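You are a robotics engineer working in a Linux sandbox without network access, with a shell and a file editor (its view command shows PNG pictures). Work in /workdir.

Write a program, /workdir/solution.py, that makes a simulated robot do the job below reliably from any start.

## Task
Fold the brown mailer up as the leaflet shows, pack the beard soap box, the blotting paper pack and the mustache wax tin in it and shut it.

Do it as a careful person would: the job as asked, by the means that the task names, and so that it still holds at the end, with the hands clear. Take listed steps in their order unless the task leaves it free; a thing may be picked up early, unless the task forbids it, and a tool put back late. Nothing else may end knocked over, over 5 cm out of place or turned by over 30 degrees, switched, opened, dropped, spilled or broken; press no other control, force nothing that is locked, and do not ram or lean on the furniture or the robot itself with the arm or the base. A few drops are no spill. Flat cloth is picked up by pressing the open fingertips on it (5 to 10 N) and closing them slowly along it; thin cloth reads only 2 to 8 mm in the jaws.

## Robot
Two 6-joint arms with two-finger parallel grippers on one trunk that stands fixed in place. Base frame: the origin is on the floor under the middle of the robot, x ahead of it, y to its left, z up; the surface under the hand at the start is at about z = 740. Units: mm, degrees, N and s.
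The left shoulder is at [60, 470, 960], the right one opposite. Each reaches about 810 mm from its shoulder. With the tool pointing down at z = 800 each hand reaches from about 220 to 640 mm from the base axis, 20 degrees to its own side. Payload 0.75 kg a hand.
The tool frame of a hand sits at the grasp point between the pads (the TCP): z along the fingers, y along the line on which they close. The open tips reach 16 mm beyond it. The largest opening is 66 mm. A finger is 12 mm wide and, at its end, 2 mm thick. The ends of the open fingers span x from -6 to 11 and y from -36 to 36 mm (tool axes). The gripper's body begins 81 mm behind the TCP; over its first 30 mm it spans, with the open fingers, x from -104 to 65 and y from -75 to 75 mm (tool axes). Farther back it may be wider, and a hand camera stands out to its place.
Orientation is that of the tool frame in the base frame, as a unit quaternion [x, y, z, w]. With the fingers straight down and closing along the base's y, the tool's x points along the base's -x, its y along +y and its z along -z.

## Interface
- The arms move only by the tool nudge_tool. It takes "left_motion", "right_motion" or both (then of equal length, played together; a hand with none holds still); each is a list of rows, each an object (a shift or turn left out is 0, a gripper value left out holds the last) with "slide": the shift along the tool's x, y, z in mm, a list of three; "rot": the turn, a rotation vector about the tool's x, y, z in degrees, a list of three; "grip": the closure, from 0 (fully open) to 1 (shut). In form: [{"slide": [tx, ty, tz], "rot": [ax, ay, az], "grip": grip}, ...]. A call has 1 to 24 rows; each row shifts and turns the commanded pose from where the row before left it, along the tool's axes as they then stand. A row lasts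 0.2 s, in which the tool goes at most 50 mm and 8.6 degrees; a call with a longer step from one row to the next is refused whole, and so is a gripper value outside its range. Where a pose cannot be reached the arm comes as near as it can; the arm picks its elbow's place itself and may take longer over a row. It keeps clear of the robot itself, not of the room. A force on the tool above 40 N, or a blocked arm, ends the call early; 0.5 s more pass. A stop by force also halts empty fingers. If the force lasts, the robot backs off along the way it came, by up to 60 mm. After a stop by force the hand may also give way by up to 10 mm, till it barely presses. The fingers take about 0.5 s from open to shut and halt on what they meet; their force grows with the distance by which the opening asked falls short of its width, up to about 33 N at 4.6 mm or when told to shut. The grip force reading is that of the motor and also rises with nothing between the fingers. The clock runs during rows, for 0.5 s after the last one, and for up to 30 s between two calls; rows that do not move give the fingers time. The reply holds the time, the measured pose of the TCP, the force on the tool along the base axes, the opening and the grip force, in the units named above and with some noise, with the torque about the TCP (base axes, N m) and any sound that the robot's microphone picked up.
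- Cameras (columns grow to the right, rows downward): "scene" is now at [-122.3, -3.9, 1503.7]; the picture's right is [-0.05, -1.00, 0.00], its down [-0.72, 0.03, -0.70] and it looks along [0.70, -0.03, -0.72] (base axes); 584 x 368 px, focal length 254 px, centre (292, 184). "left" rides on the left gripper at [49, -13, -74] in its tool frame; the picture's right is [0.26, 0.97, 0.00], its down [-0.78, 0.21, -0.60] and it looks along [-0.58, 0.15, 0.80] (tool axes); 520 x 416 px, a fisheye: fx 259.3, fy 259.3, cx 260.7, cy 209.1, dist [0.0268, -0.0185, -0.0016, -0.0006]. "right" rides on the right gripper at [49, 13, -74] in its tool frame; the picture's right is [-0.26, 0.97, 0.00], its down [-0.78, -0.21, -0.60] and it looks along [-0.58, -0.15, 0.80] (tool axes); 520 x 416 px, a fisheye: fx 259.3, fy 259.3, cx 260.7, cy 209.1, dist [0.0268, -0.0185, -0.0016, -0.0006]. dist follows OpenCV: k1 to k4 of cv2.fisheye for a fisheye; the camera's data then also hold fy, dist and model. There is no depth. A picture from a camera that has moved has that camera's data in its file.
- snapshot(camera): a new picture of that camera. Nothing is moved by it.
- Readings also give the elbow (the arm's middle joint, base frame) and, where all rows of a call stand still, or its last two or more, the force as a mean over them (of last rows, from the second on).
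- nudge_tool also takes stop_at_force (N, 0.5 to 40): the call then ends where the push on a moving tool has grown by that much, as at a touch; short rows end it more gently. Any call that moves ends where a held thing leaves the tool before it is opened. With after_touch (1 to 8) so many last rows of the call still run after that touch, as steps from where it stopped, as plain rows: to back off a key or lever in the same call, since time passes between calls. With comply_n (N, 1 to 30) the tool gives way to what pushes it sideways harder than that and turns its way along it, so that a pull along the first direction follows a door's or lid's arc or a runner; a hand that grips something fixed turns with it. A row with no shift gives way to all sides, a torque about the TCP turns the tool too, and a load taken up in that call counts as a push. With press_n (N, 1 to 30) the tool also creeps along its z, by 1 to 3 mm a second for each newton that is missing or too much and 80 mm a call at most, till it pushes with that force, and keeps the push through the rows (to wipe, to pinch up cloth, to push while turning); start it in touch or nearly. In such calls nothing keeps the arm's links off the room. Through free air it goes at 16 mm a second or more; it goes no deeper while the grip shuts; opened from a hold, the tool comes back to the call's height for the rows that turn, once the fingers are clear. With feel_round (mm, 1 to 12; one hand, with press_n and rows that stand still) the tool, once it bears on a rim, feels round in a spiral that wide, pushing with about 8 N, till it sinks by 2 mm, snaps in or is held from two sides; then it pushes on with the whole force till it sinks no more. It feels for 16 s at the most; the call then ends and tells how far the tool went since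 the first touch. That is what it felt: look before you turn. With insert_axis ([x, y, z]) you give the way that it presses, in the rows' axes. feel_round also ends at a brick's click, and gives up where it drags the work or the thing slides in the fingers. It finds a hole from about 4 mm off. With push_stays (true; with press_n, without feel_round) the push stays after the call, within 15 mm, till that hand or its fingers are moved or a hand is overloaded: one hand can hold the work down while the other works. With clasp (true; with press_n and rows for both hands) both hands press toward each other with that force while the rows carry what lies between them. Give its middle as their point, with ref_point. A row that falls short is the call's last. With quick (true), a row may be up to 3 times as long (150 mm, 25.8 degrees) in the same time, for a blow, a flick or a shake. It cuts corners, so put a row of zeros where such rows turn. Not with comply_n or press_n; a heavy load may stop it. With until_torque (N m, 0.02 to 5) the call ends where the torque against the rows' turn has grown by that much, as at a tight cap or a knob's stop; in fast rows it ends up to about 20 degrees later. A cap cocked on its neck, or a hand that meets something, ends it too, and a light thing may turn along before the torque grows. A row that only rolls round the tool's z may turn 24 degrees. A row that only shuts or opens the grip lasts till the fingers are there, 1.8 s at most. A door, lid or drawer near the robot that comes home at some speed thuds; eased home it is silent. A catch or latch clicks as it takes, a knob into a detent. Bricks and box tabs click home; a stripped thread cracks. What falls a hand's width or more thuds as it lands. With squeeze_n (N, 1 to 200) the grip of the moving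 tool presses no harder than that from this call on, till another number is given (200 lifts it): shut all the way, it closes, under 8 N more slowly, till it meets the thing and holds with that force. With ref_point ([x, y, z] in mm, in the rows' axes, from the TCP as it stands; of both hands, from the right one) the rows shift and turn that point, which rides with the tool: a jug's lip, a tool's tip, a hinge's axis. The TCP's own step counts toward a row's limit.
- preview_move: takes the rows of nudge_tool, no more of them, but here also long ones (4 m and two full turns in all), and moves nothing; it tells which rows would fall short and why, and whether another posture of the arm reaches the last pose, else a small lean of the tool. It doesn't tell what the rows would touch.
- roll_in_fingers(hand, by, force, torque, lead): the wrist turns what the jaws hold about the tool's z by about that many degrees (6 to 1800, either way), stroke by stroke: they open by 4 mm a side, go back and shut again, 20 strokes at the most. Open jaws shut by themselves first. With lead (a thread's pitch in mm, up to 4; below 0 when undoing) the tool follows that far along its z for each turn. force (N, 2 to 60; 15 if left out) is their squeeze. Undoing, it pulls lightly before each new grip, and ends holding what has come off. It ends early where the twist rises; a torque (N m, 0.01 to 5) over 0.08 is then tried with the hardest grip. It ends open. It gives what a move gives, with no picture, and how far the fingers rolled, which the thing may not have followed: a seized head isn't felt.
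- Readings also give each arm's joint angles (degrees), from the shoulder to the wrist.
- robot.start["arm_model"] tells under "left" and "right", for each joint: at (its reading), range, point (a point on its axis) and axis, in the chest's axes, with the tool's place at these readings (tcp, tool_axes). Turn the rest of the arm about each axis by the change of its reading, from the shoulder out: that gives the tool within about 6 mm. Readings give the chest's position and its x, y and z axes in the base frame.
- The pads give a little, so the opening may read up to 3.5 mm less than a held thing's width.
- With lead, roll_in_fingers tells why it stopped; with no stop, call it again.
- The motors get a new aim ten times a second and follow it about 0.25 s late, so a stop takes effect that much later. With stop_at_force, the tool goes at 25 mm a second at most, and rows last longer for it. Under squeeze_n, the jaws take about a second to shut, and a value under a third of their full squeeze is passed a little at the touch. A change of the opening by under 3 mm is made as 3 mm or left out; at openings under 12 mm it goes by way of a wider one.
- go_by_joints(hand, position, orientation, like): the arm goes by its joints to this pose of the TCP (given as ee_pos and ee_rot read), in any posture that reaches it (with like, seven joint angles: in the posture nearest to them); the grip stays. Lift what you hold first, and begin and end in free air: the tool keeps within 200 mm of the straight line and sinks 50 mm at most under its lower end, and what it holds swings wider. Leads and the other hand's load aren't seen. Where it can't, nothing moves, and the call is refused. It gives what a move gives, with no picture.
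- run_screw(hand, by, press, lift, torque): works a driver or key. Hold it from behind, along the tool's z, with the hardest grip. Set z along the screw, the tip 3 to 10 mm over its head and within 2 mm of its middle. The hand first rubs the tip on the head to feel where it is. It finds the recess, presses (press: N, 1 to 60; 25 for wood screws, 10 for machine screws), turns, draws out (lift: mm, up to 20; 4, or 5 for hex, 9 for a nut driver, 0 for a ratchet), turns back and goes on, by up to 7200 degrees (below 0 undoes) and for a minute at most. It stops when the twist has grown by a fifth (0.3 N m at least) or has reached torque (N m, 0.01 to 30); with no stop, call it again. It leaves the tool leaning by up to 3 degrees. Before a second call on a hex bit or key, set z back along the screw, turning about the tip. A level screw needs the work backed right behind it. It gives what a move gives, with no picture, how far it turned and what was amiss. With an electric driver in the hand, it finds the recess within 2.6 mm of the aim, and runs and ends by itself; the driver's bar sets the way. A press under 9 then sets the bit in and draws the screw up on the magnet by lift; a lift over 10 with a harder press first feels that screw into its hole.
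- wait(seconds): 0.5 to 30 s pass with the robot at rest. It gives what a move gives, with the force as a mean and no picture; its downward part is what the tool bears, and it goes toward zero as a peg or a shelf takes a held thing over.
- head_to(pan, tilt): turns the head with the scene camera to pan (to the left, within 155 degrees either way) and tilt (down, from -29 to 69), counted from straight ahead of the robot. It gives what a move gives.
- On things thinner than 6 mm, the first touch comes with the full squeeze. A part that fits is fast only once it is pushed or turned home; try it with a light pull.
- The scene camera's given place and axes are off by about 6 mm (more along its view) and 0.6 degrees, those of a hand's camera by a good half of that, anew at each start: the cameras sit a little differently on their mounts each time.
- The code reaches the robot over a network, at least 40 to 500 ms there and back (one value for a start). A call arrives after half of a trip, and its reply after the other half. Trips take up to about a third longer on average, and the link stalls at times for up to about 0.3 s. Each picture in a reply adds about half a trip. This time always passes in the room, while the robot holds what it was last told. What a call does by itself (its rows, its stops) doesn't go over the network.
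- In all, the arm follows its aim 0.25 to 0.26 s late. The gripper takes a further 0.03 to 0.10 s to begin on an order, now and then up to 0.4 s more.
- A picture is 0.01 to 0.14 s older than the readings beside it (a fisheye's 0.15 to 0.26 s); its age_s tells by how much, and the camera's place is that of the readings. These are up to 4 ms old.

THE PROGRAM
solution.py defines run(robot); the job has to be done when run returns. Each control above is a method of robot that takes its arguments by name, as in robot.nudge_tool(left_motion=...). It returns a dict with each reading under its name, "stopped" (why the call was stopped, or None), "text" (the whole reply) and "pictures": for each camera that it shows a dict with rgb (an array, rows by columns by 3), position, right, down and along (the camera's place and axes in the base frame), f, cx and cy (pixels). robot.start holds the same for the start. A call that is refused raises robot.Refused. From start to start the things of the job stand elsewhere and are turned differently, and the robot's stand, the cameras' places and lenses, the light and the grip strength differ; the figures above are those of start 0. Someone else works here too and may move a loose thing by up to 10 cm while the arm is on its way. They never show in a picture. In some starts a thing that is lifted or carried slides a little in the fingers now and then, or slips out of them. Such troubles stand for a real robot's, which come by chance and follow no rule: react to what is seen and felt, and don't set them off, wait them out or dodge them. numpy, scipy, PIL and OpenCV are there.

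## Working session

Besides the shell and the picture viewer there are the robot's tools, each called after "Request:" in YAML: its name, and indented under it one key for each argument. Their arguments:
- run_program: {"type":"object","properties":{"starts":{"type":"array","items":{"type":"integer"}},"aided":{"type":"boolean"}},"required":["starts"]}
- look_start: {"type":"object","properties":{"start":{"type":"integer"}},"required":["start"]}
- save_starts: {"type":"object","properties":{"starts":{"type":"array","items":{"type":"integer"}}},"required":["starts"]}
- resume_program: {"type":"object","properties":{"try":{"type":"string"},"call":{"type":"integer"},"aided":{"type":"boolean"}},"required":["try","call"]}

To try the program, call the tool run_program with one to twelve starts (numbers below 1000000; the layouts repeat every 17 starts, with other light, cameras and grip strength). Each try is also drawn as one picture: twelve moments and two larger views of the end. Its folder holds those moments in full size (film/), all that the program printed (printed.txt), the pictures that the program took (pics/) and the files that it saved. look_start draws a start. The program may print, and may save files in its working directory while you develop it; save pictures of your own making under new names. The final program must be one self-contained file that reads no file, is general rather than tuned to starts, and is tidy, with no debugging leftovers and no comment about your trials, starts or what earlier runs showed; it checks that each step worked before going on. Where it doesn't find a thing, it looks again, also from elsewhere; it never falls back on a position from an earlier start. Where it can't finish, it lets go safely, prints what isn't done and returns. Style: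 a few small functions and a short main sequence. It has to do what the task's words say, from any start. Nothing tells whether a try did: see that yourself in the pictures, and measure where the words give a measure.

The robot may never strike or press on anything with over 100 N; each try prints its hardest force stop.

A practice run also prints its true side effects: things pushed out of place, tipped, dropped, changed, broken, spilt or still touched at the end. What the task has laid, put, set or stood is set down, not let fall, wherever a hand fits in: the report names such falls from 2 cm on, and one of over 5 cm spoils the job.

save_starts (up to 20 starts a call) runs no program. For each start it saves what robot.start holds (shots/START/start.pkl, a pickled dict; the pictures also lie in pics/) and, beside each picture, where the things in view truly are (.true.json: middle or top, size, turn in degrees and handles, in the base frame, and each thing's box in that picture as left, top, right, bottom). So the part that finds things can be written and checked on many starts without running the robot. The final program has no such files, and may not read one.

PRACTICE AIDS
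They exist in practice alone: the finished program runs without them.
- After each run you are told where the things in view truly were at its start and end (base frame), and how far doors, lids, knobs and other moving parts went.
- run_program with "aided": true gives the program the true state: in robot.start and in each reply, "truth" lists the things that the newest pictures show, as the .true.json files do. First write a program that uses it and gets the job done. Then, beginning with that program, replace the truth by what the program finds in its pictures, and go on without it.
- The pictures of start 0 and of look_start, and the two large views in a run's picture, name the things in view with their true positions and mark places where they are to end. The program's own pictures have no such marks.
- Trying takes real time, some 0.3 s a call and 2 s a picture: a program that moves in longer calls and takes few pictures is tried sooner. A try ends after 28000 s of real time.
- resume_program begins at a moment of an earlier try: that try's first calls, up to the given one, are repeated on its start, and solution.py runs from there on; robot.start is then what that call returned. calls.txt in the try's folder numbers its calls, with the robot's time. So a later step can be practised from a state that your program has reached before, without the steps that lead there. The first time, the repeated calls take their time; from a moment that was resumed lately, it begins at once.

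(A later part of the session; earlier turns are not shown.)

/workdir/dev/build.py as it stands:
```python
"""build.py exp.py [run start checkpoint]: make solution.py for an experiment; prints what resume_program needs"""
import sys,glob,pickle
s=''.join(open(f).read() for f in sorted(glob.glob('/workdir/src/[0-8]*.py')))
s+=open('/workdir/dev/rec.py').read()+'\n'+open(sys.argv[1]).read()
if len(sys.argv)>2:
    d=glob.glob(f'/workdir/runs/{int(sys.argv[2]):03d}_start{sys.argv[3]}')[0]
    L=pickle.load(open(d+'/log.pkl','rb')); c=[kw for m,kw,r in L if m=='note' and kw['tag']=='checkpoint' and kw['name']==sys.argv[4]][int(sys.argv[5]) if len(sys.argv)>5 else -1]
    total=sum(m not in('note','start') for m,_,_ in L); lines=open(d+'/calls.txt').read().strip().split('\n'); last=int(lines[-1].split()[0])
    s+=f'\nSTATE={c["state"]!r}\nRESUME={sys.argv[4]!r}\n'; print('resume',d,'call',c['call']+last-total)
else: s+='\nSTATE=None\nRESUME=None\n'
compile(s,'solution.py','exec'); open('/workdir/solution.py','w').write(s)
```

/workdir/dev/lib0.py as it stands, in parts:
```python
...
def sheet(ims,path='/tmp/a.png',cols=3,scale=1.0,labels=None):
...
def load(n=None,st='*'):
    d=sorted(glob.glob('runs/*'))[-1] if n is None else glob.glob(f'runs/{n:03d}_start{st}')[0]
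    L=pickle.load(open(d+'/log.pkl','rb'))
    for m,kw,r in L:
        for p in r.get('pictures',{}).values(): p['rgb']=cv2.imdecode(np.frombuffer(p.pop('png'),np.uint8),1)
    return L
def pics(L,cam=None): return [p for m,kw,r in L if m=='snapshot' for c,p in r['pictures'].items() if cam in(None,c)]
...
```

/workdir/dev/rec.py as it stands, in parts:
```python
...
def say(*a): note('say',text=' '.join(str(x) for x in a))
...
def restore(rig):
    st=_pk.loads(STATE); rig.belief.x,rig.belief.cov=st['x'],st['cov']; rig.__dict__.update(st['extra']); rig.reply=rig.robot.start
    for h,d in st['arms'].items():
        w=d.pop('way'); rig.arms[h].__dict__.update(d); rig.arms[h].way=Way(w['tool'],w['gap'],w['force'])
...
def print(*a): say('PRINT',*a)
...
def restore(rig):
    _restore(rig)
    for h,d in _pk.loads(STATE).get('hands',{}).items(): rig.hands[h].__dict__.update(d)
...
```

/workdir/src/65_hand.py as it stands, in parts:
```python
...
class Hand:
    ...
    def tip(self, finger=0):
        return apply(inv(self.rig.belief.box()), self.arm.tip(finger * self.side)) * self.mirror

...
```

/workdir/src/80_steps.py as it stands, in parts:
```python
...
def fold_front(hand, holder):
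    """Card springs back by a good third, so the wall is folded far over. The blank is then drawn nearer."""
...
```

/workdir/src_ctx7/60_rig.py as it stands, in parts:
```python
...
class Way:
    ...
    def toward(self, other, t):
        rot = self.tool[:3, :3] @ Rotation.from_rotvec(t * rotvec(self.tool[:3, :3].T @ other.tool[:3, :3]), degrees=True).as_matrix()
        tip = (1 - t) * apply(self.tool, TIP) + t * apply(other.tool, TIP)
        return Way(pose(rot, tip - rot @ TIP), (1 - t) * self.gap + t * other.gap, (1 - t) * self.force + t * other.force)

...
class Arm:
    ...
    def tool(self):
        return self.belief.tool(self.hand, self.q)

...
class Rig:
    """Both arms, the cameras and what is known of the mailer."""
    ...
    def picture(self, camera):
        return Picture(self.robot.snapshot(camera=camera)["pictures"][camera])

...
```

Request:
run_program:
  starts: [17,19,27,37]
  aided: true

```text
start 17: the program ran to its end; ended at 556 s after 401 calls; force stops 3, the hardest at 40 N; side effects: none; picture: runs/045_start17/film.png
truly, at the start (base frame, mm): brown mailer middle [321.0, 63.0, 741.0], turned -73.0 degrees; beard soap box middle [294.0, 372.0, 750.0], turned -165.0 degrees; brown mailer inside top [324.0, 64.0, 743.0], turned -73.0 degrees; blotting paper pack middle [563.0, 300.0, 749.0], turned 128.0 degrees; mustache wax tin middle [278.0, -213.0, 749.0], turned -14.0 degrees; brown mailer left back ear middle [369.0, 198.0, 741.0], turned to 0.0 degrees (shut 90.0, open 0.0); brown mailer left lid wing middle [456.0, 215.0, 741.0], turned to 0.0 degrees (shut 90.0, open 0.0); brown mailer left inner wall middle [263.0, 249.0, 741.0], turned to 0.0 degrees (shut 90.0, open 0.0); brown mailer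 left wall top middle [273.0, 216.0, 741.0], turned to 0.0 degrees (shut 90.0, open 0.0); brown mailer left outer wall middle [284.0, 182.0, 741.0], turned to -0.0 degrees (shut 90.0, open 0.0); brown mailer right front ear middle [272.0, -72.0, 741.0], turned to -0.0 degrees (shut 90.0, open 0.0); brown mailer front wall middle [237.0, 37.0, 741.0], turned to 0.0 degrees (shut 90.0, open 0.0); brown mailer right outer wall middle [358.0, -56.0, 741.0], turned to -0.0 degrees (shut 90.0, open 0.0); brown mailer back wall middle [405.0, 89.0, 741.0], turned to -0.0 degrees (shut 90.0, open 0.0); brown mailer lid middle [487.0, 115.0, 741.0], turned to -0.0 degrees (shut 90.0, open 0.0); brown mailer right wall top middle [368.0, -90.0, 741.0], turned to 0.0 degrees (shut 90.0, open 0.0)
truly, at the end (base frame, mm): brown mailer middle [383.0, 7.0, 741.0], turned -99.0 degrees; beard soap box middle [294.0, 372.0, 750.0], turned -165.0 degrees; brown mailer inside top [387.0, 6.0, 743.0], turned -99.0 degrees; blotting paper pack middle [545.0, 359.0, 749.0], turned 134.0 degrees; mustache wax tin middle [301.0, -365.0, 749.0], turned -40.0 degrees; brown mailer right inner wall middle [354.0, -185.0, 742.0], turned to -0.2 degrees (shut 90.0, open 0.0); brown mailer right wall top middle [359.0, -151.0, 742.0], turned to -0.1 degrees (shut 90.0, open 0.0); brown mailer left inner wall middle [412.0, 199.0, 742.0], turned to -0.1 degrees (shut 90.0, open 0.0); brown mailer left wall top middle [407.0, 165.0, 742.0], turned to -0.1 degrees (shut 90.0, open 0.0); brown mailer left front ear middle [315.0, 134.0, 742.0], turned to 0.2 degrees (shut 90.0, open 0.0); brown mailer right outer wall middle [364.0, -116.0, 742.0], turned to 0.1 degrees (shut 90.0, open 0.0);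 brown mailer left outer wall middle [402.0, 131.0, 742.0], turned to 0.2 degrees (shut 90.0, open 0.0); brown mailer right back ear middle [450.0, -119.0, 750.0], turned to 0.0 degrees (shut 90.0, open 0.0); brown mailer right front ear middle [280.0, -94.0, 742.0], turned to 0.0 degrees (shut 90.0, open 0.0); brown mailer right lid wing middle [530.0, -122.0, 788.0], turned to 0.2 degrees (shut 90.0, open 0.0); brown mailer left back ear middle [485.0, 108.0, 750.0], turned to 0.0 degrees (shut 90.0, open 0.0)
truly, parts that move: brown mailer left back ear turns from 90 (shut) to 0 (open) degrees: 0 at the start, 0 to 0.1 on the way, 0 at the end; brown mailer left lid wing turns from 90 (shut) to 0 (open) degrees: 0 at the start, -1.4 to 13.5 on the way, 0.7 at the end; brown mailer left inner wall turns from 90 (shut) to 0 (open) degrees: 0 at the start, -0.1 to 0 on the way, -0.1 at the end; brown mailer left wall top turns from 90 (shut) to 0 (open) degrees: 0 at the start, -0.1 to 0.4 on the way, -0.1 at the end; brown mailer left outer wall turns from 90 (shut) to 0 (open) degrees: -0 at the start, -0 to 0.5 on the way, 0.2 at the end; brown mailer right front ear turns from 90 (shut) to 0 (open) degrees: -0 at the start, -0 to -0 on the way, 0 at the end; brown mailer front wall turns from 90 (shut) to 0 (open) degrees: 0 at the start, 0 to 1.3 on the way, 1.3 at the end; brown mailer right outer wall turns from 90 (shut) to 0 (open) degrees: -0 at the start, -0 to 0.8 on the way, 0.1 at the end

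start 19: the program ran to its end; ended at 1114 s after 671 calls; force stops 0; side effects: none; picture: runs/045_start19/film.png
truly, at the start (base frame, mm): brown mailer middle [304.0, 24.0, 741.0], turned -53.0 degrees; beard soap box middle [506.0, 433.0, 750.0], turned -14.0 degrees; brown mailer inside top [307.0, 26.0, 743.0], turned -53.0 degrees; blotting paper pack middle [417.0, 326.0, 749.0], turned 148.0 degrees; mustache wax tin middle [507.0, -234.0, 749.0], turned -134.0 degrees; brown mailer right front ear middle [303.0, -120.0, 741.0], turned to -0.0 degrees (shut 90.0, open 0.0); brown mailer front wall middle [234.0, -29.0, 741.0], turned to 0.0 degrees (shut 90.0, open 0.0); brown mailer right outer wall middle [379.0, -76.0, 741.0], turned to -0.0 degrees (shut 90.0, open 0.0); brown mailer right wall top middle [400.0, -104.0, 741.0], turned to 0.0 degrees (shut 90.0, open 0.0); brown mailer right inner wall middle [420.0, -132.0, 741.0], turned to 0.0 degrees (shut 90.0, open 0.0); brown mailer right back ear middle [442.0, -16.0, 741.0], turned to 0.0 degrees (shut 90.0, open 0.0); brown mailer back wall middle [375.0, 77.0, 741.0], turned to -0.0 degrees (shut 90.0, open 0.0); brown mailer left front ear middle [166.0, 64.0, 741.0], turned to -0.0 degrees (shut 90.0, open 0.0); brown mailer left outer wall middle [229.0, 124.0, 741.0], turned to -0.0 degrees (shut 90.0, open 0.0); brown mailer left wall top middle [208.0, 152.0, 741.0], turned to 0.0 degrees (shut 90.0, open 0.0); brown mailer left back ear middle [305.0, 168.0, 741.0], turned to 0.0 degrees (shut 90.0, open 0.0)
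truly, at the end (base frame, mm): brown mailer middle [373.0, 9.0, 741.0], turned -89.0 degrees; beard soap box middle [506.0, 433.0, 750.0], turned -14.0 degrees; brown mailer inside top [377.0, 9.0, 743.0], turned -89.0 degrees; blotting paper pack middle [424.0, 364.0, 749.0], turned 154.0 degrees; mustache wax tin middle [501.0, -365.0, 749.0], turned -149.0 degrees; brown mailer left lid wing middle [419.0, 115.0, 859.0], turned to -0.1 degrees (shut 90.0, open 0.0); brown mailer right lid wing middle [422.0, -96.0, 859.0], turned to -0.0 degrees (shut 90.0, open 0.0); brown mailer left wall top middle [372.0, 99.0, 805.0], turned to 80.1 degrees (shut 90.0, open 0.0); brown mailer tuck flap middle [404.0, 9.0, 939.0], turned to -0.3 degrees (shut 90.0, open 0.0); brown mailer left outer wall middle [372.0, 103.0, 773.0], turned to 89.6 degrees (shut 90.0, open 0.0); brown mailer right inner wall middle [375.0, -185.0, 743.0], turned to -0.1 degrees (shut 90.0, open 0.0); brown mailer left inner wall middle [372.0, 96.0, 775.0], turned to 99.1 degrees (shut 90.0, open 0.0); brown mailer right front ear middle [342.0, -82.0, 772.0], turned to 88.9 degrees (shut 90.0, open 0.0); brown mailer right wall top middle [375.0, -151.0, 742.0], turned to 0.8 degrees (shut 90.0, open 0.0); brown mailer left back ear middle [405.0, 100.0, 773.0], turned to 89.5 degrees (shut 90.0, open 0.0); brown mailer right back ear middle [407.0, -80.0, 773.0], turned to 91.6 degrees (shut 90.0, open 0.0)
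truly, parts that move: brown mailer right front ear turns from 90 (shut) to 0 (open) degrees: -0 at the start, -54.5 to 152.3 on the way, 88.9 at the end; brown mailer front wall turns from 90 (shut) to 0 (open) degrees: 0 at the start, 0 to 153.8 on the way, 89.4 at the end; brown mailer right outer wall turns from 90 (shut) to 0 (open) degrees: -0 at the start, -0.1 to 3.6 on the way, 0.5 at the end; brown mailer right wall top turns from 90 (shut) to 0 (open) degrees: 0 at the start, 0 to 2 on the way, 0.8 at the end; brown mailer right inner wall turns from 90 (shut) to 0 (open) degrees: 0 at the start, -0.1 to 0 on the way, -0.1 at the end; brown mailer right back ear turns from 90 (shut) to 0 (open) degrees: 0 at the start, -36.8 to 157.2 on the way, 91.6 at the end; brown mailer back wall turns from 90 (shut) to 0 (open) degrees: -0 at the start, -0 to 150.6 on the way, 87.8 at the end; brown mailer left front ear turns from 90 (shut) to 0 (open) degrees: -0 at the start, -54.5 to 160 on the way, 89.5 at the end

start 27: the program ran to its end; ended at 1130 s after 617 calls; force stops 0; side effects: none; picture: runs/045_start27/film.png
truly, at the start (base frame, mm): brown mailer middle [353.0, 145.0, 741.0], turned -125.0 degrees; beard soap box middle [329.0, 353.0, 750.0], turned 88.0 degrees; brown mailer inside top [356.0, 143.0, 743.0], turned -125.0 degrees; blotting paper pack middle [505.0, 416.0, 749.0], turned 64.0 degrees; mustache wax tin middle [425.0, -329.0, 749.0], turned 79.0 degrees; brown mailer left front ear middle [347.0, 289.0, 741.0], turned to -0.0 degrees (shut 90.0, open 0.0); brown mailer right wall top middle [262.0, 13.0, 741.0], turned to 0.0 degrees (shut 90.0, open 0.0); brown mailer right inner wall middle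 [243.0, -15.0, 741.0], turned to 0.0 degrees (shut 90.0, open 0.0); brown mailer right outer wall middle [282.0, 42.0, 741.0], turned to -0.0 degrees (shut 90.0, open 0.0); brown mailer right back ear middle [359.0, 1.0, 741.0], turned to 0.0 degrees (shut 90.0, open 0.0); brown mailer left inner wall middle [463.0, 305.0, 741.0], turned to 0.0 degrees (shut 90.0, open 0.0); brown mailer left wall top middle [444.0, 277.0, 741.0], turned to 0.0 degrees (shut 90.0, open 0.0); brown mailer left outer wall middle [424.0, 248.0, 741.0], turned to -0.0 degrees (shut 90.0, open 0.0); brown mailer right front ear middle [217.0, 99.0, 741.0], turned to -0.0 degrees (shut 90.0, open 0.0); brown mailer right lid wing middle [437.0, -41.0, 741.0], turned to 0.0 degrees (shut 90.0, open 0.0); brown mailer back wall middle [426.0, 95.0, 741.0], turned to -0.0 degrees (shut 90.0, open 0.0)
truly, at the end (base frame, mm): brown mailer middle [374.0, 9.0, 741.0], turned -90.0 degrees; beard soap box middle [309.0, 367.0, 750.0], turned 89.0 degrees; brown mailer inside top [378.0, 9.0, 743.0], turned -90.0 degrees; blotting paper pack middle [505.0, 416.0, 749.0], turned 64.0 degrees; mustache wax tin middle [428.0, -369.0, 749.0], turned 73.0 degrees; brown mailer left lid wing middle [424.0, 114.0, 859.0], turned to 0.4 degrees (shut 90.0, open 0.0); brown mailer right lid wing middle [425.0, -97.0, 859.0], turned to -0.0 degrees (shut 90.0, open 0.0); brown mailer left wall top middle [374.0, 99.0, 805.0], turned to 83.3 degrees (shut 90.0, open 0.0); brown mailer tuck flap middle [412.0, 9.0, 940.0], turned to -0.5 degrees (shut 90.0, open 0.0); brown mailer left outer wall middle [374.0, 102.0, 773.0], turned to 89.6 degrees (shut 90.0, open 0.0); brown mailer right inner wall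 middle [375.0, -186.0, 742.0], turned to -0.1 degrees (shut 90.0, open 0.0); brown mailer left inner wall middle [374.0, 95.0, 774.0], turned to 96.0 degrees (shut 90.0, open 0.0); brown mailer right front ear middle [343.0, -79.0, 772.0], turned to 94.8 degrees (shut 90.0, open 0.0); brown mailer left back ear middle [407.0, 99.0, 773.0], turned to 89.5 degrees (shut 90.0, open 0.0); brown mailer right wall top middle [375.0, -151.0, 742.0], turned to 0.8 degrees (shut 90.0, open 0.0); brown mailer right back ear middle [407.0, -82.0, 773.0], turned to 88.5 degrees (shut 90.0, open 0.0)
truly, parts that move: brown mailer left front ear turns from 90 (shut) to 0 (open) degrees: -0 at the start, -64.9 to 149.5 on the way, 89.5 at the end; brown mailer right wall top turns from 90 (shut) to 0 (open) degrees: 0 at the start, 0 to 1.6 on the way, 0.8 at the end; brown mailer right inner wall turns from 90 (shut) to 0 (open) degrees: 0 at the start, -0.1 to 0 on the way, -0.1 at the end; brown mailer right outer wall turns from 90 (shut) to 0 (open) degrees: -0 at the start, -0.1 to 2.5 on the way, 0.4 at the end; brown mailer right back ear turns from 90 (shut) to 0 (open) degrees: 0 at the start, -35.3 to 151.9 on the way, 88.5 at the end; brown mailer left inner wall turns from 90 (shut) to 0 (open) degrees: 0 at the start, -0.2 to 110.8 on the way, 96 at the end; brown mailer left wall top turns from 90 (shut) to 0 (open) degrees: 0 at the start, -1.3 to 95.8 on the way, 83.3 at the end; brown mailer left outer wall turns from 90 (shut) to 0 (open) degrees: -0 at the start, -0 to 90.5 on the way, 89.6 at the end

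start 37: the program ran to its end; ended at 733 s after 472 calls; force stops 0; side effects: none; picture: runs/045_start37/film.png
truly, at the start (base frame, mm): brown mailer middle [262.0, 169.0, 741.0], turned -58.0 degrees; beard soap box middle [298.0, 400.0, 750.0], turned 59.0 degrees; brown mailer inside top [265.0, 172.0, 743.0], turned -58.0 degrees; blotting paper pack middle [432.0, 460.0, 749.0], turned 112.0 degrees; mustache wax tin middle [362.0, -213.0, 749.0], turned -57.0 degrees; brown mailer right front ear middle [249.0, 26.0, 741.0], turned to -0.0 degrees (shut 90.0, open 0.0); brown mailer right outer wall middle [328.0, 63.0, 741.0], turned to -0.0 degrees (shut 90.0, open 0.0); brown mailer right wall top middle [346.0, 34.0, 741.0], turned to 0.0 degrees (shut 90.0, open 0.0); brown mailer right inner wall middle [364.0, 5.0, 741.0], turned to 0.0 degrees (shut 90.0, open 0.0); brown mailer front wall middle [187.0, 123.0, 741.0], turned to 0.0 degrees (shut 90.0, open 0.0); brown mailer right back ear middle [396.0, 118.0, 741.0], turned to 0.0 degrees (shut 90.0, open 0.0); brown mailer left lid wing middle [355.0, 351.0, 741.0], turned to 0.0 degrees (shut 90.0, open 0.0); brown mailer back wall middle [337.0, 216.0, 741.0], turned to -0.0 degrees (shut 90.0, open 0.0); brown mailer tuck flap middle [480.0, 305.0, 741.0], turned to -0.0 degrees (shut 90.0, open 0.0); brown mailer lid middle [410.0, 262.0, 741.0], turned to -0.0 degrees (shut 90.0, open 0.0); brown mailer left back ear middle [275.0, 313.0, 741.0], turned to 0.0 degrees (shut 90.0, open 0.0)
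truly, at the end (base frame, mm): brown mailer middle [338.0, 10.0, 742.0], turned -91.0 degrees; beard soap box middle [299.0, 423.0, 750.0], turned 65.0 degrees; brown mailer inside top [342.0, 10.0, 743.0], turned -91.0 degrees; blotting paper pack middle [432.0, 460.0, 749.0], turned 112.0 degrees; mustache wax tin middle [364.0, -365.0, 749.0], turned -78.0 degrees; brown mailer right lid wing middle [374.0, -96.0, 857.0], turned to 0.3 degrees (shut 90.0, open 0.0); brown mailer left lid wing middle [378.0, 114.0, 857.0], turned to 1.2 degrees (shut 90.0, open 0.0); brown mailer tuck flap middle [351.0, 10.0, 936.0], turned to -0.4 degrees (shut 90.0, open 0.0); brown mailer left inner wall middle [342.0, 204.0, 742.0], turned to -0.1 degrees (shut 90.0, open 0.0); brown mailer right back ear middle [400.0, -105.0, 772.0], turned to -17.6 degrees (shut 90.0, open 0.0); brown mailer left back ear middle [404.0, 123.0, 772.0], turned to -17.6 degrees (shut 90.0, open 0.0); brown mailer right inner wall middle [335.0, -184.0, 742.0], turned to -0.1 degrees (shut 90.0, open 0.0); brown mailer left wall top middle [341.0, 170.0, 742.0], turned to 0.1 degrees (shut 90.0, open 0.0); brown mailer lid middle [376.0, 9.0, 857.0], turned to 16.3 degrees (shut 90.0, open 0.0); brown mailer right wall top middle [336.0, -150.0, 742.0], turned to 1.3 degrees (shut 90.0, open 0.0); brown mailer left outer wall middle [341.0, 135.0, 741.0], turned to 0.0 degrees (shut 90.0, open 0.0)
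truly, parts that move: brown mailer right front ear turns from 90 (shut) to 0 (open) degrees: -0 at the start, -0 to 2.2 on the way, 1.3 at the end; brown mailer right outer wall turns from 90 (shut) to 0 (open) degrees: -0 at the start, -0.1 to 2.5 on the way, -0 at the end; brown mailer right wall top turns from 90 (shut) to 0 (open) degrees: 0 at the start, 0 to 2 on the way, 1.3 at the end; brown mailer right inner wall turns from 90 (shut) to 0 (open) degrees: 0 at the start, -0.1 to 0 on the way, -0.1 at the end; brown mailer front wall turns from 90 (shut) to 0 (open) degrees: 0 at the start, 0 to 0.4 on the way, 0.3 at the end; brown mailer right back ear turns from 90 (shut) to 0 (open) degrees: 0 at the start, -40.2 to 0.1 on the way, -17.6 at the end; brown mailer left lid wing turns from 90 (shut) to 0 (open) degrees: 0 at the start, -1.5 to 13.9 on the way, 1.2 at the end; brown mailer back wall turns from 90 (shut) to 0 (open) degrees: -0 at the start, -0 to 151.6 on the way, 91.5 at the end
```

```bash
cd /workdir && python3 dev/sum.py 45
```

```text
17 (L0): cal | clear | bring:  (283,10,2) | lift | lift: B11 lid12 | bring:  (362,4,1) | **PRINT raise the front wall: a move was stopped: stopped in row 4 (right hand): the force on the tool passed its limit at 40 N (the readings are from a** | raise: B16 | **PRINT raise the front wall: a move was stopped: stopped in row 5 (right hand): the force on the tool passed its limit at 40 N (the readings are from a** | raise | **PRINT raise the front wall: a move was stopped: stopped in row 3 (right hand): the force on the tool passed its limit at 40 N (the readings are from a** | raise | **ERR ['main:1699', 'job:1558', 'fold_up:1533', 'achieve:1517'] Unfinished('could not raise the front wall')**
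19 (L2): cal | clear | bring:  (291,8,10) | bring:  (286,8,1) | lift | lift: B10 lid14 | bring:  (366,7,1) | raise: B16 Lfe-28 Rfe-28 | raise: F90 Lbe-16 Rbe-16 | fold: B88 Rfe89 Rbe92 | fold: B79 Lfe94 Lbe71 | raised: Lo48 Li18 | rolled: B83 Lo89 Lt86 Li67 Lbe89 | roll: Lt80 Li99 Lfe90 c2 | seat | seat | **ERR ['main:1699', 'job:1558', 'fold_up:1540', 'achieve:1517'] Unfinished('could not seat the left wall')**
27 (L10): cal | clear | bring:  (291,21,-5) | bring:  (285,6,1) | lift | lift: B13 lid13 | bring:  (366,7,-1) | raise: B17 Lfe-35 Rfe-35 | raise: F92 Lbe-17 Rbe-17 | fold: B89 Rfe95 Rbe89 | fold: F89 B80 Lfe88 Lbe92 | raised: Lo49 Li13 | rolled: B85 Lo89 Lt96 Li59 | roll: lid8 Lt82 Li98 c2 | seat | seat | **ERR ['main:1699', 'job:1558', 'fold_up:1540', 'achieve:1517'] Unfinished('could not seat the left wall')**
37 (L3): cal | clear | bring:  (276,20,6) | bring:  (281,10,1) | lift | lift: B11 lid12 | bring:  (362,10,1) | raise: B17 | raise: lid16 Lbe-18 Rbe-18 | **PRINT fold in the right ears: the front wall is not between the fingers** | fold | **PRINT fold in the right ears: the front wall is not between the fingers** | fold | **PRINT fold in the right ears: the front wall is not between the fingers** | fold | **ERR ['main:1699', 'job:1558', 'fold_up:1536', 'achieve:1517'] Unfinished('could not fold in the right ears')**
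```

```bash
cd /workdir && dev/ss 45 37 | cut -c1-170 | sed -n 8,62p
```

```text
[27] T bring the blank to 278
[30] shares 0.92 0.92 0.93 err [-0.2 -0.7 -0.2]
[30] T bring the blank to 278
[32] shares 0.89 0.9 err [-0.1 -0.5 -0.4]
[33] 0 -0 -0 | want [181 104   3] off [-1.5  1.4  0.5] gap 66 F [12  3 -2] [-9 -8 18]
[33] 14 18 14 | want [163 104  75] off [-3.9  1.6  0. ] gap 66 F [10  4  0] [-9 -7 18]
[33] 0 4 0 | want [185 106  26] off [-0.4 -0.9  1.2] gap 66 F [-3  3  1] [-2  0 14]
[33] -0 4 0 | want [181 104   3] off [-2.1 -0.5  0.8] gap 66 F [13  3 -1] [-7 -6 16]
[33] 36 33 13 | want [111 104 123] off [-5.9 -5.4  0. ] gap 66 F [ 5 -1 -1] [-4 -1 14]
[33] 10 12 0 | want [171 129  78] off [ 0.5 -0.9  0.9] gap 66 F [-2  2  0] [ 1  2 14]
[36] shares 0.85 0.77 0.88 err [-0.9 -0.5  0.2]
[36] T lift the lid
[38] shares 0.84 0.75 err [-0.1 -0.6  0.1]
[39] 0 9 -2 | want [181 104   3] off [-3.4 -1.9  1.5] gap 66 F [12  4  0] [-7 -6 20]
[39] 25 25 8 | want [163 104  75] off [-25.6 -17.2  -3.4] gap 66 F [ 5 -1 -2] [-5 -4 18]
[39] 6 14 1 | want [185 106  26] off [-1.  -1.   0.5] gap 66 F [-3  3  1] [ 1  3 16]
[39] 0 9 -1 | want [181 104   3] off [-2.9 -2.2  0.8] gap 66 F [12  2 -1] [-6 -1 17]
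[39] 44 28 8 | want [111 104 123] off [-13.9 -10.1  -2.3] gap 66 F [ 4 -2 -2] [-3  0 16]
[39] 15 13 1 | want [171 129  78] off [0.3 0.4 0.8] gap 66 F [-3  2  1] [ 0  2 15]
[42] shares 0.86 0.77 0.89 err [-0.6 -0.5  0.3]
[42] T lift the lid
[45] shares 0.91 0.85 0.85 err [ 0.1 -0.8 -0.1]
[45] T bring the blank to 362
[47] shares 0.88 0.8 err [-0.5 -0.9 -0.1]
[48] 0 17 0 | want [-87  42   3] off [6.3 2.2 1.5] gap 66 F [-14   5   1] [11  1 15]
[48] 0 17 0 | want [-80  42  31] off [44.7 16.6  7.3] gap 66 F [ 1 -1 -2] [ 7  0 19]
[48] 0 17 0 | want [-92  42  12] off [0.3 1.7 0.6] gap 66 F [ 0 -1  0] [ 0 -1 20]
[48] 0 17 0 | want [-87  42   4] off [45.6 13.7  8.3] gap 66 F [ 0  0 -2] [ 7 -1 18]
[48] 0 17 0 | want [-68  42  38] off [25.2  9.6  4.3] gap 66 F [ 0  0 -3] [ 2 -2 18]
[48] 0 17 0 | want [19 42 33] off [ 5.4  7.  -2.8] gap 66 F [-2  3  1] [-2 -5 21]
[48] 0 17 0 | want [23 42 27] off [ 4.3  7.1 -3. ] gap 66 F [-2  2  1] [ 0 -2 21]
[48] 0 17 0 | want [23 42 27] off [ 5.7  5.7 -2.9] gap 66 F [-2  1  1] [ 0 -1 20]
[48] 0 17 0 | want [-36  42  53] off [-0.7 -0.2  0.4] gap 66 F [-2  2  0] [-3 -4 20]
[51] shares 0.83 0.82 0.69 err [ 0.  -0.4  0.4]
[51] T raise the front wall
[53] shares 0.91 0.87 err [-0.4 -0.7  0.5]
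[53] - 27 - 0 | want [-69  60 141] off [ 0.9  2.7 -4. ] gap 0 F [2 0 2] [-4 -2 18]
[53] 139 17 - -5 | want [28 30 39] off [-11.2  -5.5   3.5] gap 0 F [-6  7 12] [-3 -3 18]
[53] 145 17 - -16 | want [16 30 27] off [-2.7 -5.3 11.9] gap 0 F [-1  5 23] [-3 -2 19]
[53] 152 17 - -40 | want [16 30 27] off [-6.6 -5.4  5.6] gap 0 F [-1  2 13] [-4 -4 19]
[53] 92 16 - -18 | want [109  60 181] off [-0.  -0.5  1.5] gap 0 F [-3  1  1] [ 0  1 15]
[56] shares 0.95 0.92 0.92 err [ 0.4 -1.1 -0. ]
[56] T raise the back wall
[56] PRINT fold in the right ears: the front wall is not between the fingers
[59] shares 0.94 0.93 0.92 err [ 0.5 -1.  -0. ]
[59] T fold in the right ears
[59] PRINT fold in the right ears: the front wall is not between the fingers
[62] shares 0.95 0.93 0.91 err [ 0.6 -1.  -0. ]
[62] T fold in the right ears
[62] PRINT fold in the right ears: the front wall is not between the fingers
[65] shares 0.94 0.93 0.91 err [ 0.5 -1.1 -0. ]
[65] T fold in the right ears
[65] ERR ['main:1699', 'job:1558', 'fold_up:1536', 'achieve:1517'] Unfinished('could not fold in the right ears')
```

```bash
cd /workdir && dev/ss 45 17 | cut -c1-330 | sed -n '/T bring the blank to 362/,$p' | head -30; for s in 19 27; do dev/ss 45 $s | cut -c1-170 | sed -n '/T bring the blank to 362/,/T raise the front/p'; done
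```

```text
[43] T bring the blank to 362
[45] shares 0.88 0.81 err [ 0.4  0.1 -0.5]
[46] 0 16 0 | want [-87  42   3] off [ 1.5 -0.9  0.3] gap 66 F [-19   5   9] [10  2 19]
[46] PRINT raise the front wall: a move was stopped: stopped in row 4 (right hand): the force on the tool passed its limit at 40 N (the readings are from after the stop); the commanded pose is now the measured one
[49] shares 0.87 0.85 0.83 err [ 0.8  0.  -0. ]
[49] T raise the front wall
[51] shares 0.86 0.82 err [-0.   0.3 -0. ]
[52] 0 17 0 | want [-87  42   3] off [-0.8 -2.4  0.3] gap 66 F [-18   9  14] [ 8  2 20]
[52] PRINT raise the front wall: a move was stopped: stopped in row 5 (right hand): the force on the tool passed its limit at 40 N (the readings are from after the stop); the commanded pose is now the measured one
[55] shares 0.91 0.85 0.85 err [ 0.2 -0.1  0.3]
[55] T raise the front wall
[57] shares 0.9 0.81 err [ 0.4 -0.5  0.2]
[58] 0 17 0 | want [-87  42   3] off [ 0.7 -1.8  0.1] gap 66 F [-20  10  15] [ 8  0 18]
[58] PRINT raise the front wall: a move was stopped: stopped in row 3 (right hand): the force on the tool passed its limit at 40 N (the readings are from after the stop); the commanded pose is now the measured one
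[61] shares 0.92 0.85 0.84 err [0.7 0.2 0.2]
[61] T raise the front wall
[61] ERR ['main:1699', 'job:1558', 'fold_up:1533', 'achieve:1517'] Unfinished('could not raise the front wall')
[45] T bring the blank to 362
[47] shares 0.92 0.86 err [ 1.3  0.5 -0.1]
[48] 0 16 0 | want [-87  42   3] off [ 4.5 -0.1  0.8] gap 66 F [-13   3   1] [ 9  2 17]
[48] 24 17 0 | want [-80  42  30] off [ 7.7  1.8 -0.4] gap 66 F [-13   3  -1] [10  1 18]
[48] 9 17 0 | want [-92  42  11] off [-1.1 -1.  -1.1] gap 66 F [0 0 2] [-1 -4 25]
[48] 10 17 0 | want [-87  42   3] off [10.2 -0.2  4.2] gap 66 F [-13   2   0] [10 -1 22]
[48] 43 17 0 | want [-68  42  38] off [ 6.3 -0.6  1.6] gap 66 F [-5 -2 -2] [ 1 -4 22]
[48] 139 17 -6 | want [19 42 33] off [ 0.3 -2.1  2.1] gap 66 F [-5  4 10] [ 1 -1 24]
[48] 144 17 -19 | want [23 42 27] off [-0.5 -2.5  4.8] gap 66 F [-6  6 16] [ 0 -2 23]
[48] 148 17 -28 | want [23 42 25] off [ 0.9 -2.7  4.7] gap 66 F [-7  6 15] [ 2 -3 23]
[48] 149 17 -33 | want [23 42 23] off [ 1.8 -2.7  5.9] gap 66 F [-7  7 16] [ 0 -2 22]
[48] 151 17 -42 | want [23 42 22] off [ 2.2 -2.8  5.3] gap 66 F [-4  6 14] [ 0 -3 22]
[48] 154 17 -54 | want [23 42 22] off [ 3.8 -2.7  3.3] gap 66 F [-3  3  9] [ 0 -2 23]
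[48] 91 17 -28 | want [-36  42  53] off [-1.6 -2.4  0.3] gap 66 F [-2  3  0] [ 0 -1 23]
[51] shares 0.86 0.85 0.81 err [0.5 1.  0.5]
[51] T raise the front wall
[45] T bring the blank to 362
[47] shares 0.91 0.75 err [ 2.  -0.5 -0.2]
[48] 0 17 0 | want [-87  42   5] off [ 2.3 -0.8 -0.2] gap 66 F [-16   5   5] [ 8  0 17]
[48] 25 18 0 | want [-80  42  33] off [ 7.7  2.8 -0.8] gap 66 F [-12   2  -2] [ 8 -1 18]
[48] 10 18 0 | want [-92  42  14] off [-2.   1.1 -2.7] gap 66 F [-1  0  1] [-2 -3 22]
[48] 10 18 0 | want [-87  42   5] off [11.   3.5  0.1] gap 66 F [-14   4   2] [10  2 18]
[48] 42 18 0 | want [-68  42  40] off [ 7.7  2.9 -1.8] gap 66 F [-4  1 -3] [ 4 -1 19]
[48] 140 18 -8 | want [19 42 33] off [-0.7 -1.3  0.9] gap 66 F [-8  7 14] [ 0 -1 23]
[48] 146 18 -23 | want [23 42 27] off [-1.9 -1.6  3.8] gap 66 F [-8  8 16] [-2 -6 22]
[48] 149 18 -32 | want [23 42 25] off [-0.6 -1.5  4.1] gap 66 F [-8  7 17] [-2 -5 22]
[48] 152 18 -47 | want [23 42 23] off [ 0.7 -1.3  3.6] gap 66 F [-6  6 14] [-2 -5 22]
[48] 157 18 -65 | want [23 42 23] off [ 2.3 -1.6  0.8] gap 66 F [-3  2  8] [-1 -5 21]
[48] 93 18 -35 | want [-36  42  53] off [-1.4 -1.  -0.7] gap 66 F [-1  2  0] [-2 -3 22]
[51] shares 0.95 0.77 0.86 err [ 2.4 -0.6 -0.5]
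[51] T raise the front wall
```

```bash
cd /workdir && cat > dev/calls.py <<'E'
"""calls.py run start 'text of a say' before after: the calls round a say"""
import sys,pickle,glob,numpy as np
np.set_printoptions(precision=1,suppress=True,linewidth=170)
L=pickle.load(open(glob.glob(f'/workdir/runs/{int(sys.argv[1]):03d}_start{sys.argv[2]}')[0]+'/log.pkl','rb'))
i=[k for k,(m,kw,r) in enumerate(L) if m=='note' and kw['tag']=='say' and sys.argv[3] in kw['text']][int(sys.argv[6]) if len(sys.argv)>6 else 0]
idx=[k for k,(m,kw,r) in enumerate(L) if m!='note']; j=np.searchsorted(idx,i)
for n in range(j-int(sys.argv[4]),j+int(sys.argv[5])):
    m,kw,r=L[idx[n]]; hs=[h for h in('left','right') if h+'_motion' in kw]
    print(n,m[:5],*[f"{h[0]}{len(kw[h+'_motion'])}" for h in hs],*([f"| {np.array(r[h+'_ee_pos'])} F{np.array(r[h+'_ft_force']).round().astype(int)} g{r[h+'_finger_gap']:.0f}" for h in('left','right')] if 'left_ee_pos' in r else []),(r.get('stopped') or '')[:60],r.get('heard',''))
E
python3 dev/calls.py 45 17 'PRINT raise' 18 2; python3 dev/calls.py 45 19 '24 17 0' 10 0
```

```text
303 nudge r4 | [344.4 227.5 985.5] F[1 0 0] g66 | [374.5  -3.7 753.6] F[ 0  0 15] g0  
304 nudge r2 | [344.4 227.6 985.6] F[1 0 1] g66 | [374.5  -3.6 753.6] F[ 0  2 17] g0  
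305 nudge r1 | [344.4 227.6 985.6] F[0 0 0] g66 | [374.5  -3.6 753.6] F[ 1  4 21] g0  
306 snaps  
307 snaps  
308 nudge l18 | [323.5 134.  901.3] F[-2  2  1] g66 | [374.5  -3.6 753.6] F[ 0  3 20] g0  
309 nudge l17 | [266.3  43.  817.5] F[-1  3  1] g66 | [374.5  -3.7 753.6] F[ 0  3 22] g0  
310 nudge l3 | [265.3  44.5 782.8] F[ 0 -1  2] g66 | [374.5  -3.7 753.6] F[ 1  2 20] g0  
311 snaps  
312 nudge l2 | [268.2  46.6 765.2] F[0 0 1] g66 | [374.5  -3.7 753.6] F[ 0  2 20] g0  
313 nudge l3 | [268.2  46.4 760.7] F[0 0 1] g66 | [374.5  -3.7 753.6] F[ 1  3 21] g0  
314 nudge l1 | [268.2  46.4 760.3] F[-1  0  1] g66 | [374.5  -3.7 753.6] F[ 0  2 21] g0  
315 nudge l1 | [268.1  46.5 760.1] F[1 0 1] g66 | [374.5  -3.7 753.6] F[ 1  3 21] g0  
316 nudge l1 | [268.1  46.6 759.8] F[ 0 -1  1] g66 | [374.5  -3.7 753.6] F[ 0  2 21] g0  
317 nudge l1 | [268.   46.4 758.6] F[0 0 4] g66 | [374.5  -3.7 753.6] F[ 1  2 20] g0  
318 nudge l4 | [272.6  44.2 758.8] F[-4  2  3] g66 | [374.6  -3.7 753.6] F[ 1  2 20] g0  
319 nudge l4 r4 | [274.   43.5 759.5] F[-19   5   9] g66 | [374.8  -4.6 753.7] F[10  2 19] g0  
320 nudge l8 r8 | [282.4  46.8 765.9] F[0 0 1] g66 | [375.   -5.1 754.7] F[0 0 0] g0 stopped in row 4 (right hand): the force on the tool passed  
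321 nudge l1 | [278.9  45.1 766. ] F[-1  2  1] g66 | [375.   -5.2 754.7] F[0 0 0] g0  
322 nudge l10 | [271.8  46.2 860.6] F[ 0 -1 -3] g66 | [375.   -5.3 754.6] F[0 1 1] g0  
347 nudge l3 | [267.3  46.8 767.7] F[ 1 -1  2] g66 | [386.8  -1.  757.1] F[ 0  0 19] g0  
348 nudge l1 | [267.3  46.9 767.2] F[1 0 2] g66 | [386.8  -1.  757.1] F[ 0  0 19] g0  
349 nudge l1 | [266.8  48.  766. ] F[1 0 1] g66 | [386.8  -1.  757.1] F[ 0  0 20] g0  
350 nudge l1 | [267.1  47.5 765. ] F[1 0 1] g66 | [386.8  -1.  757.1] F[-1  0 20] g0  
351 nudge l1 | [266.8  47.9 764.1] F[0 1 1] g66 | [386.8  -1.  757.1] F[-1  1 20] g0  
352 nudge l1 | [266.8  47.9 763.9] F[ 0 -1  0] g66 | [386.8  -1.  757.1] F[-1  0 21] g0  
353 nudge l1 | [266.7  47.8 763.5] F[-1  0  6] g66 | [386.8  -1.  757.1] F[-1  0 19] g0  
354 nudge l4 | [273.8  47.6 764.3] F[-3  2  2] g66 | [386.9  -1.  757.1] F[ 0  0 19] g0  
355 nudge l4 r4 | [278.2  48.4 764.6] F[-13   3   1] g66 | [387.2  -3.1 757.4] F[ 9  2 17] g0  
356 nudge l8 r8 | [287.5  50.5 790.8] F[-13   3  -1] g66 | [388.3  -4.5 757.1] F[10  1 18] g0  
```

View /workdir/runs/045_start17/film.png

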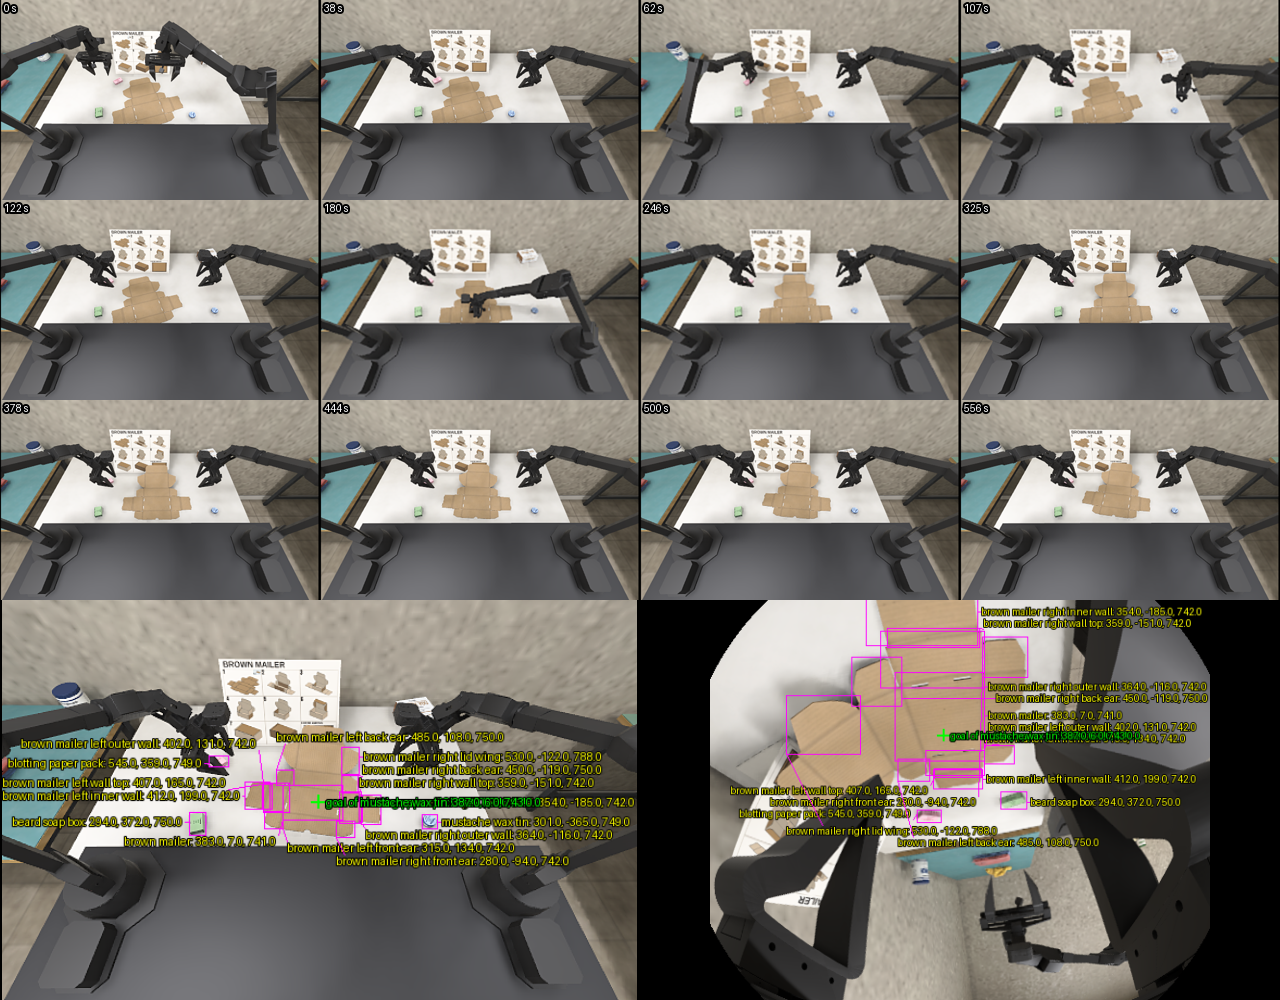

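```bash
cd /workdir && cat > dev/e22.py <<'E'
_push=push
def push(hand,holder,ways,step=8.0):
    for w in ways:
        a=hand.arm.way
        for t in (.33,.67,1):
            _push(hand,holder,[a.toward(w,t)],step); R=hand.arm.tool()[:3,:3]; say('   lean',np.degrees(np.arcsin(R[2,1])).round(1),hand.tip(1),hand.tip(-1))
        hand.rig.picture('left')
        N[0]+=1
        if N[0]>4: raise KeyError
N=[0]
def main(robot):
    rig=Rig(robot); restore(rig); l,r=rig.hands.values(); fold_front(l,r)
E
python3 dev/build.py dev/e22.py 45 17 "bring the blank to 362"
```

```text
resume /workdir/runs/045_start17 call 285
```

Request:
resume_program:
  try: "runs/045_start17"
  call: 285
  aided: true

```text
start 17: the program ran to its end; ended at 426 s after 41 calls; force stops 1, the hardest at 40 N; side effects: none; picture: runs/046_start17/film.png
truly, at the start (base frame, mm): brown mailer middle [321.0, 63.0, 741.0], turned -73.0 degrees; beard soap box middle [294.0, 372.0, 750.0], turned -165.0 degrees; brown mailer inside top [324.0, 64.0, 743.0], turned -73.0 degrees; blotting paper pack middle [563.0, 300.0, 749.0], turned 128.0 degrees; mustache wax tin middle [278.0, -213.0, 749.0], turned -14.0 degrees; brown mailer left back ear middle [369.0, 198.0, 741.0], turned to 0.0 degrees (shut 90.0, open 0.0); brown mailer left lid wing middle [456.0, 215.0, 741.0], turned to 0.0 degrees (shut 90.0, open 0.0); brown mailer left inner wall middle [263.0, 249.0, 741.0], turned to 0.0 degrees (shut 90.0, open 0.0); brown mailer left wall top middle [273.0, 216.0, 741.0], turned to 0.0 degrees (shut 90.0, open 0.0); brown mailer left outer wall middle [284.0, 182.0, 741.0], turned to -0.0 degrees (shut 90.0, open 0.0); brown mailer right front ear middle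 [272.0, -72.0, 741.0], turned to -0.0 degrees (shut 90.0, open 0.0); brown mailer front wall middle [237.0, 37.0, 741.0], turned to 0.0 degrees (shut 90.0, open 0.0); brown mailer right outer wall middle [358.0, -56.0, 741.0], turned to -0.0 degrees (shut 90.0, open 0.0); brown mailer back wall middle [405.0, 89.0, 741.0], turned to -0.0 degrees (shut 90.0, open 0.0); brown mailer lid middle [487.0, 115.0, 741.0], turned to -0.0 degrees (shut 90.0, open 0.0); brown mailer right wall top middle [368.0, -90.0, 741.0], turned to 0.0 degrees (shut 90.0, open 0.0)
truly, at the end (base frame, mm): brown mailer middle [370.0, 5.0, 742.0], turned -91.0 degrees; beard soap box middle [294.0, 372.0, 750.0], turned -165.0 degrees; brown mailer inside top [374.0, 5.0, 743.0], turned -91.0 degrees; blotting paper pack middle [545.0, 359.0, 749.0], turned 134.0 degrees; mustache wax tin middle [301.0, -365.0, 749.0], turned -40.0 degrees; brown mailer front wall middle [282.0, 6.0, 742.0], turned to 0.1 degrees (shut 90.0, open 0.0); brown mailer left front ear middle [284.0, 121.0, 742.0], turned to 0.3 degrees (shut 90.0, open 0.0); brown mailer back wall middle [456.0, 4.0, 751.0], turned to 16.7 degrees (shut 90.0, open 0.0); brown mailer right outer wall middle [368.0, -120.0, 742.0], turned to 0.5 degrees (shut 90.0, open 0.0); brown mailer left outer wall middle [371.0, 130.0, 742.0], turned to 0.2 degrees (shut 90.0, open 0.0); brown mailer right back ear middle [453.0, -111.0, 750.0], turned to 0.0 degrees (shut 90.0, open 0.0); brown mailer left back ear middle [456.0, 119.0, 750.0], turned to 0.0 degrees (shut 90.0, open 0.0); brown mailer right front ear middle [281.0, -109.0, 742.0], turned to 0.0 degrees (shut 90.0, open 0.0); brown mailer left wall top middle [371.0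, 165.0, 742.0], turned to 0.2 degrees (shut 90.0, open 0.0); brown mailer right wall top middle [368.0, -155.0, 742.0], turned to 0.1 degrees (shut 90.0, open 0.0); brown mailer lid middle [534.0, 3.0, 787.0], turned to 13.1 degrees (shut 90.0, open 0.0)
truly, parts that move: brown mailer left back ear turns from 90 (shut) to 0 (open) degrees: 0 at the start, 0 to 0.1 on the way, 0 at the end; brown mailer left lid wing turns from 90 (shut) to 0 (open) degrees: 0 at the start, -1.4 to 13.5 on the way, 0.8 at the end; brown mailer left inner wall turns from 90 (shut) to 0 (open) degrees: 0 at the start, 0 to 0 on the way, -0 at the end; brown mailer left wall top turns from 90 (shut) to 0 (open) degrees: 0 at the start, 0 to 0.4 on the way, 0.2 at the end; brown mailer left outer wall turns from 90 (shut) to 0 (open) degrees: -0 at the start, -0 to 0.2 on the way, 0.2 at the end; brown mailer right front ear turns from 90 (shut) to 0 (open) degrees: -0 at the start, -0 to -0 on the way, 0 at the end; brown mailer front wall turns from 90 (shut) to 0 (open) degrees: 0 at the start, 0 to 0.2 on the way, 0.1 at the end; brown mailer right outer wall turns from 90 (shut) to 0 (open) degrees: -0 at the start, -0 to 0.5 on the way, 0.5 at the end
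```

```bash
cd /workdir && dev/ss 46 17 | cut -c1-170; python3 - <<'E'
import sys; sys.path.insert(0,'dev')
from lib0 import *
L=load(46,17); P=pics(L,'left'); print(len(P))
sheet([p['rgb'] for p in P[1:]][-3:],'/tmp/a.png',3,scale=0.9)
E
```

```text
/workdir/runs/046_start17
[1] shares 0.87 0.82 err [ 0.6  0.2 -0.4]
[2] 0 16 0 | want [-87  42   3] off [ 0.4  0.  -0.3] gap 66 F [-10   6   6] [ 4  1 20]
[2]    lean -6.2 [-119.    42.8   -1. ] [-53.3  41.2   6.2]
[2] 0 16 0 | want [-87  42   3] off [ 0.7 -0.3 -0.1] gap 66 F [-15   5  10] [ 6  2 22]
[2]    lean -6.8 [-118.7   42.9   -1.1] [-53.1  40.5   6.7]
[2] 0 16 0 | want [-87  42   3] off [ 1.  -0.8  0.4] gap 66 F [-20   6  10] [ 8  1 20]
[2]    lean -7.1 [-118.4   42.6   -0.8] [-52.8  39.9   7.4]
[3] ERR ['main:1712', 'fold_front:1075', 'pry:1046', 'stroke:1033', 'push:1706', 'push:998', '_move:1593', 'move:715', 'play:741'] Unfinished('a move was stopped: stopped
3
```

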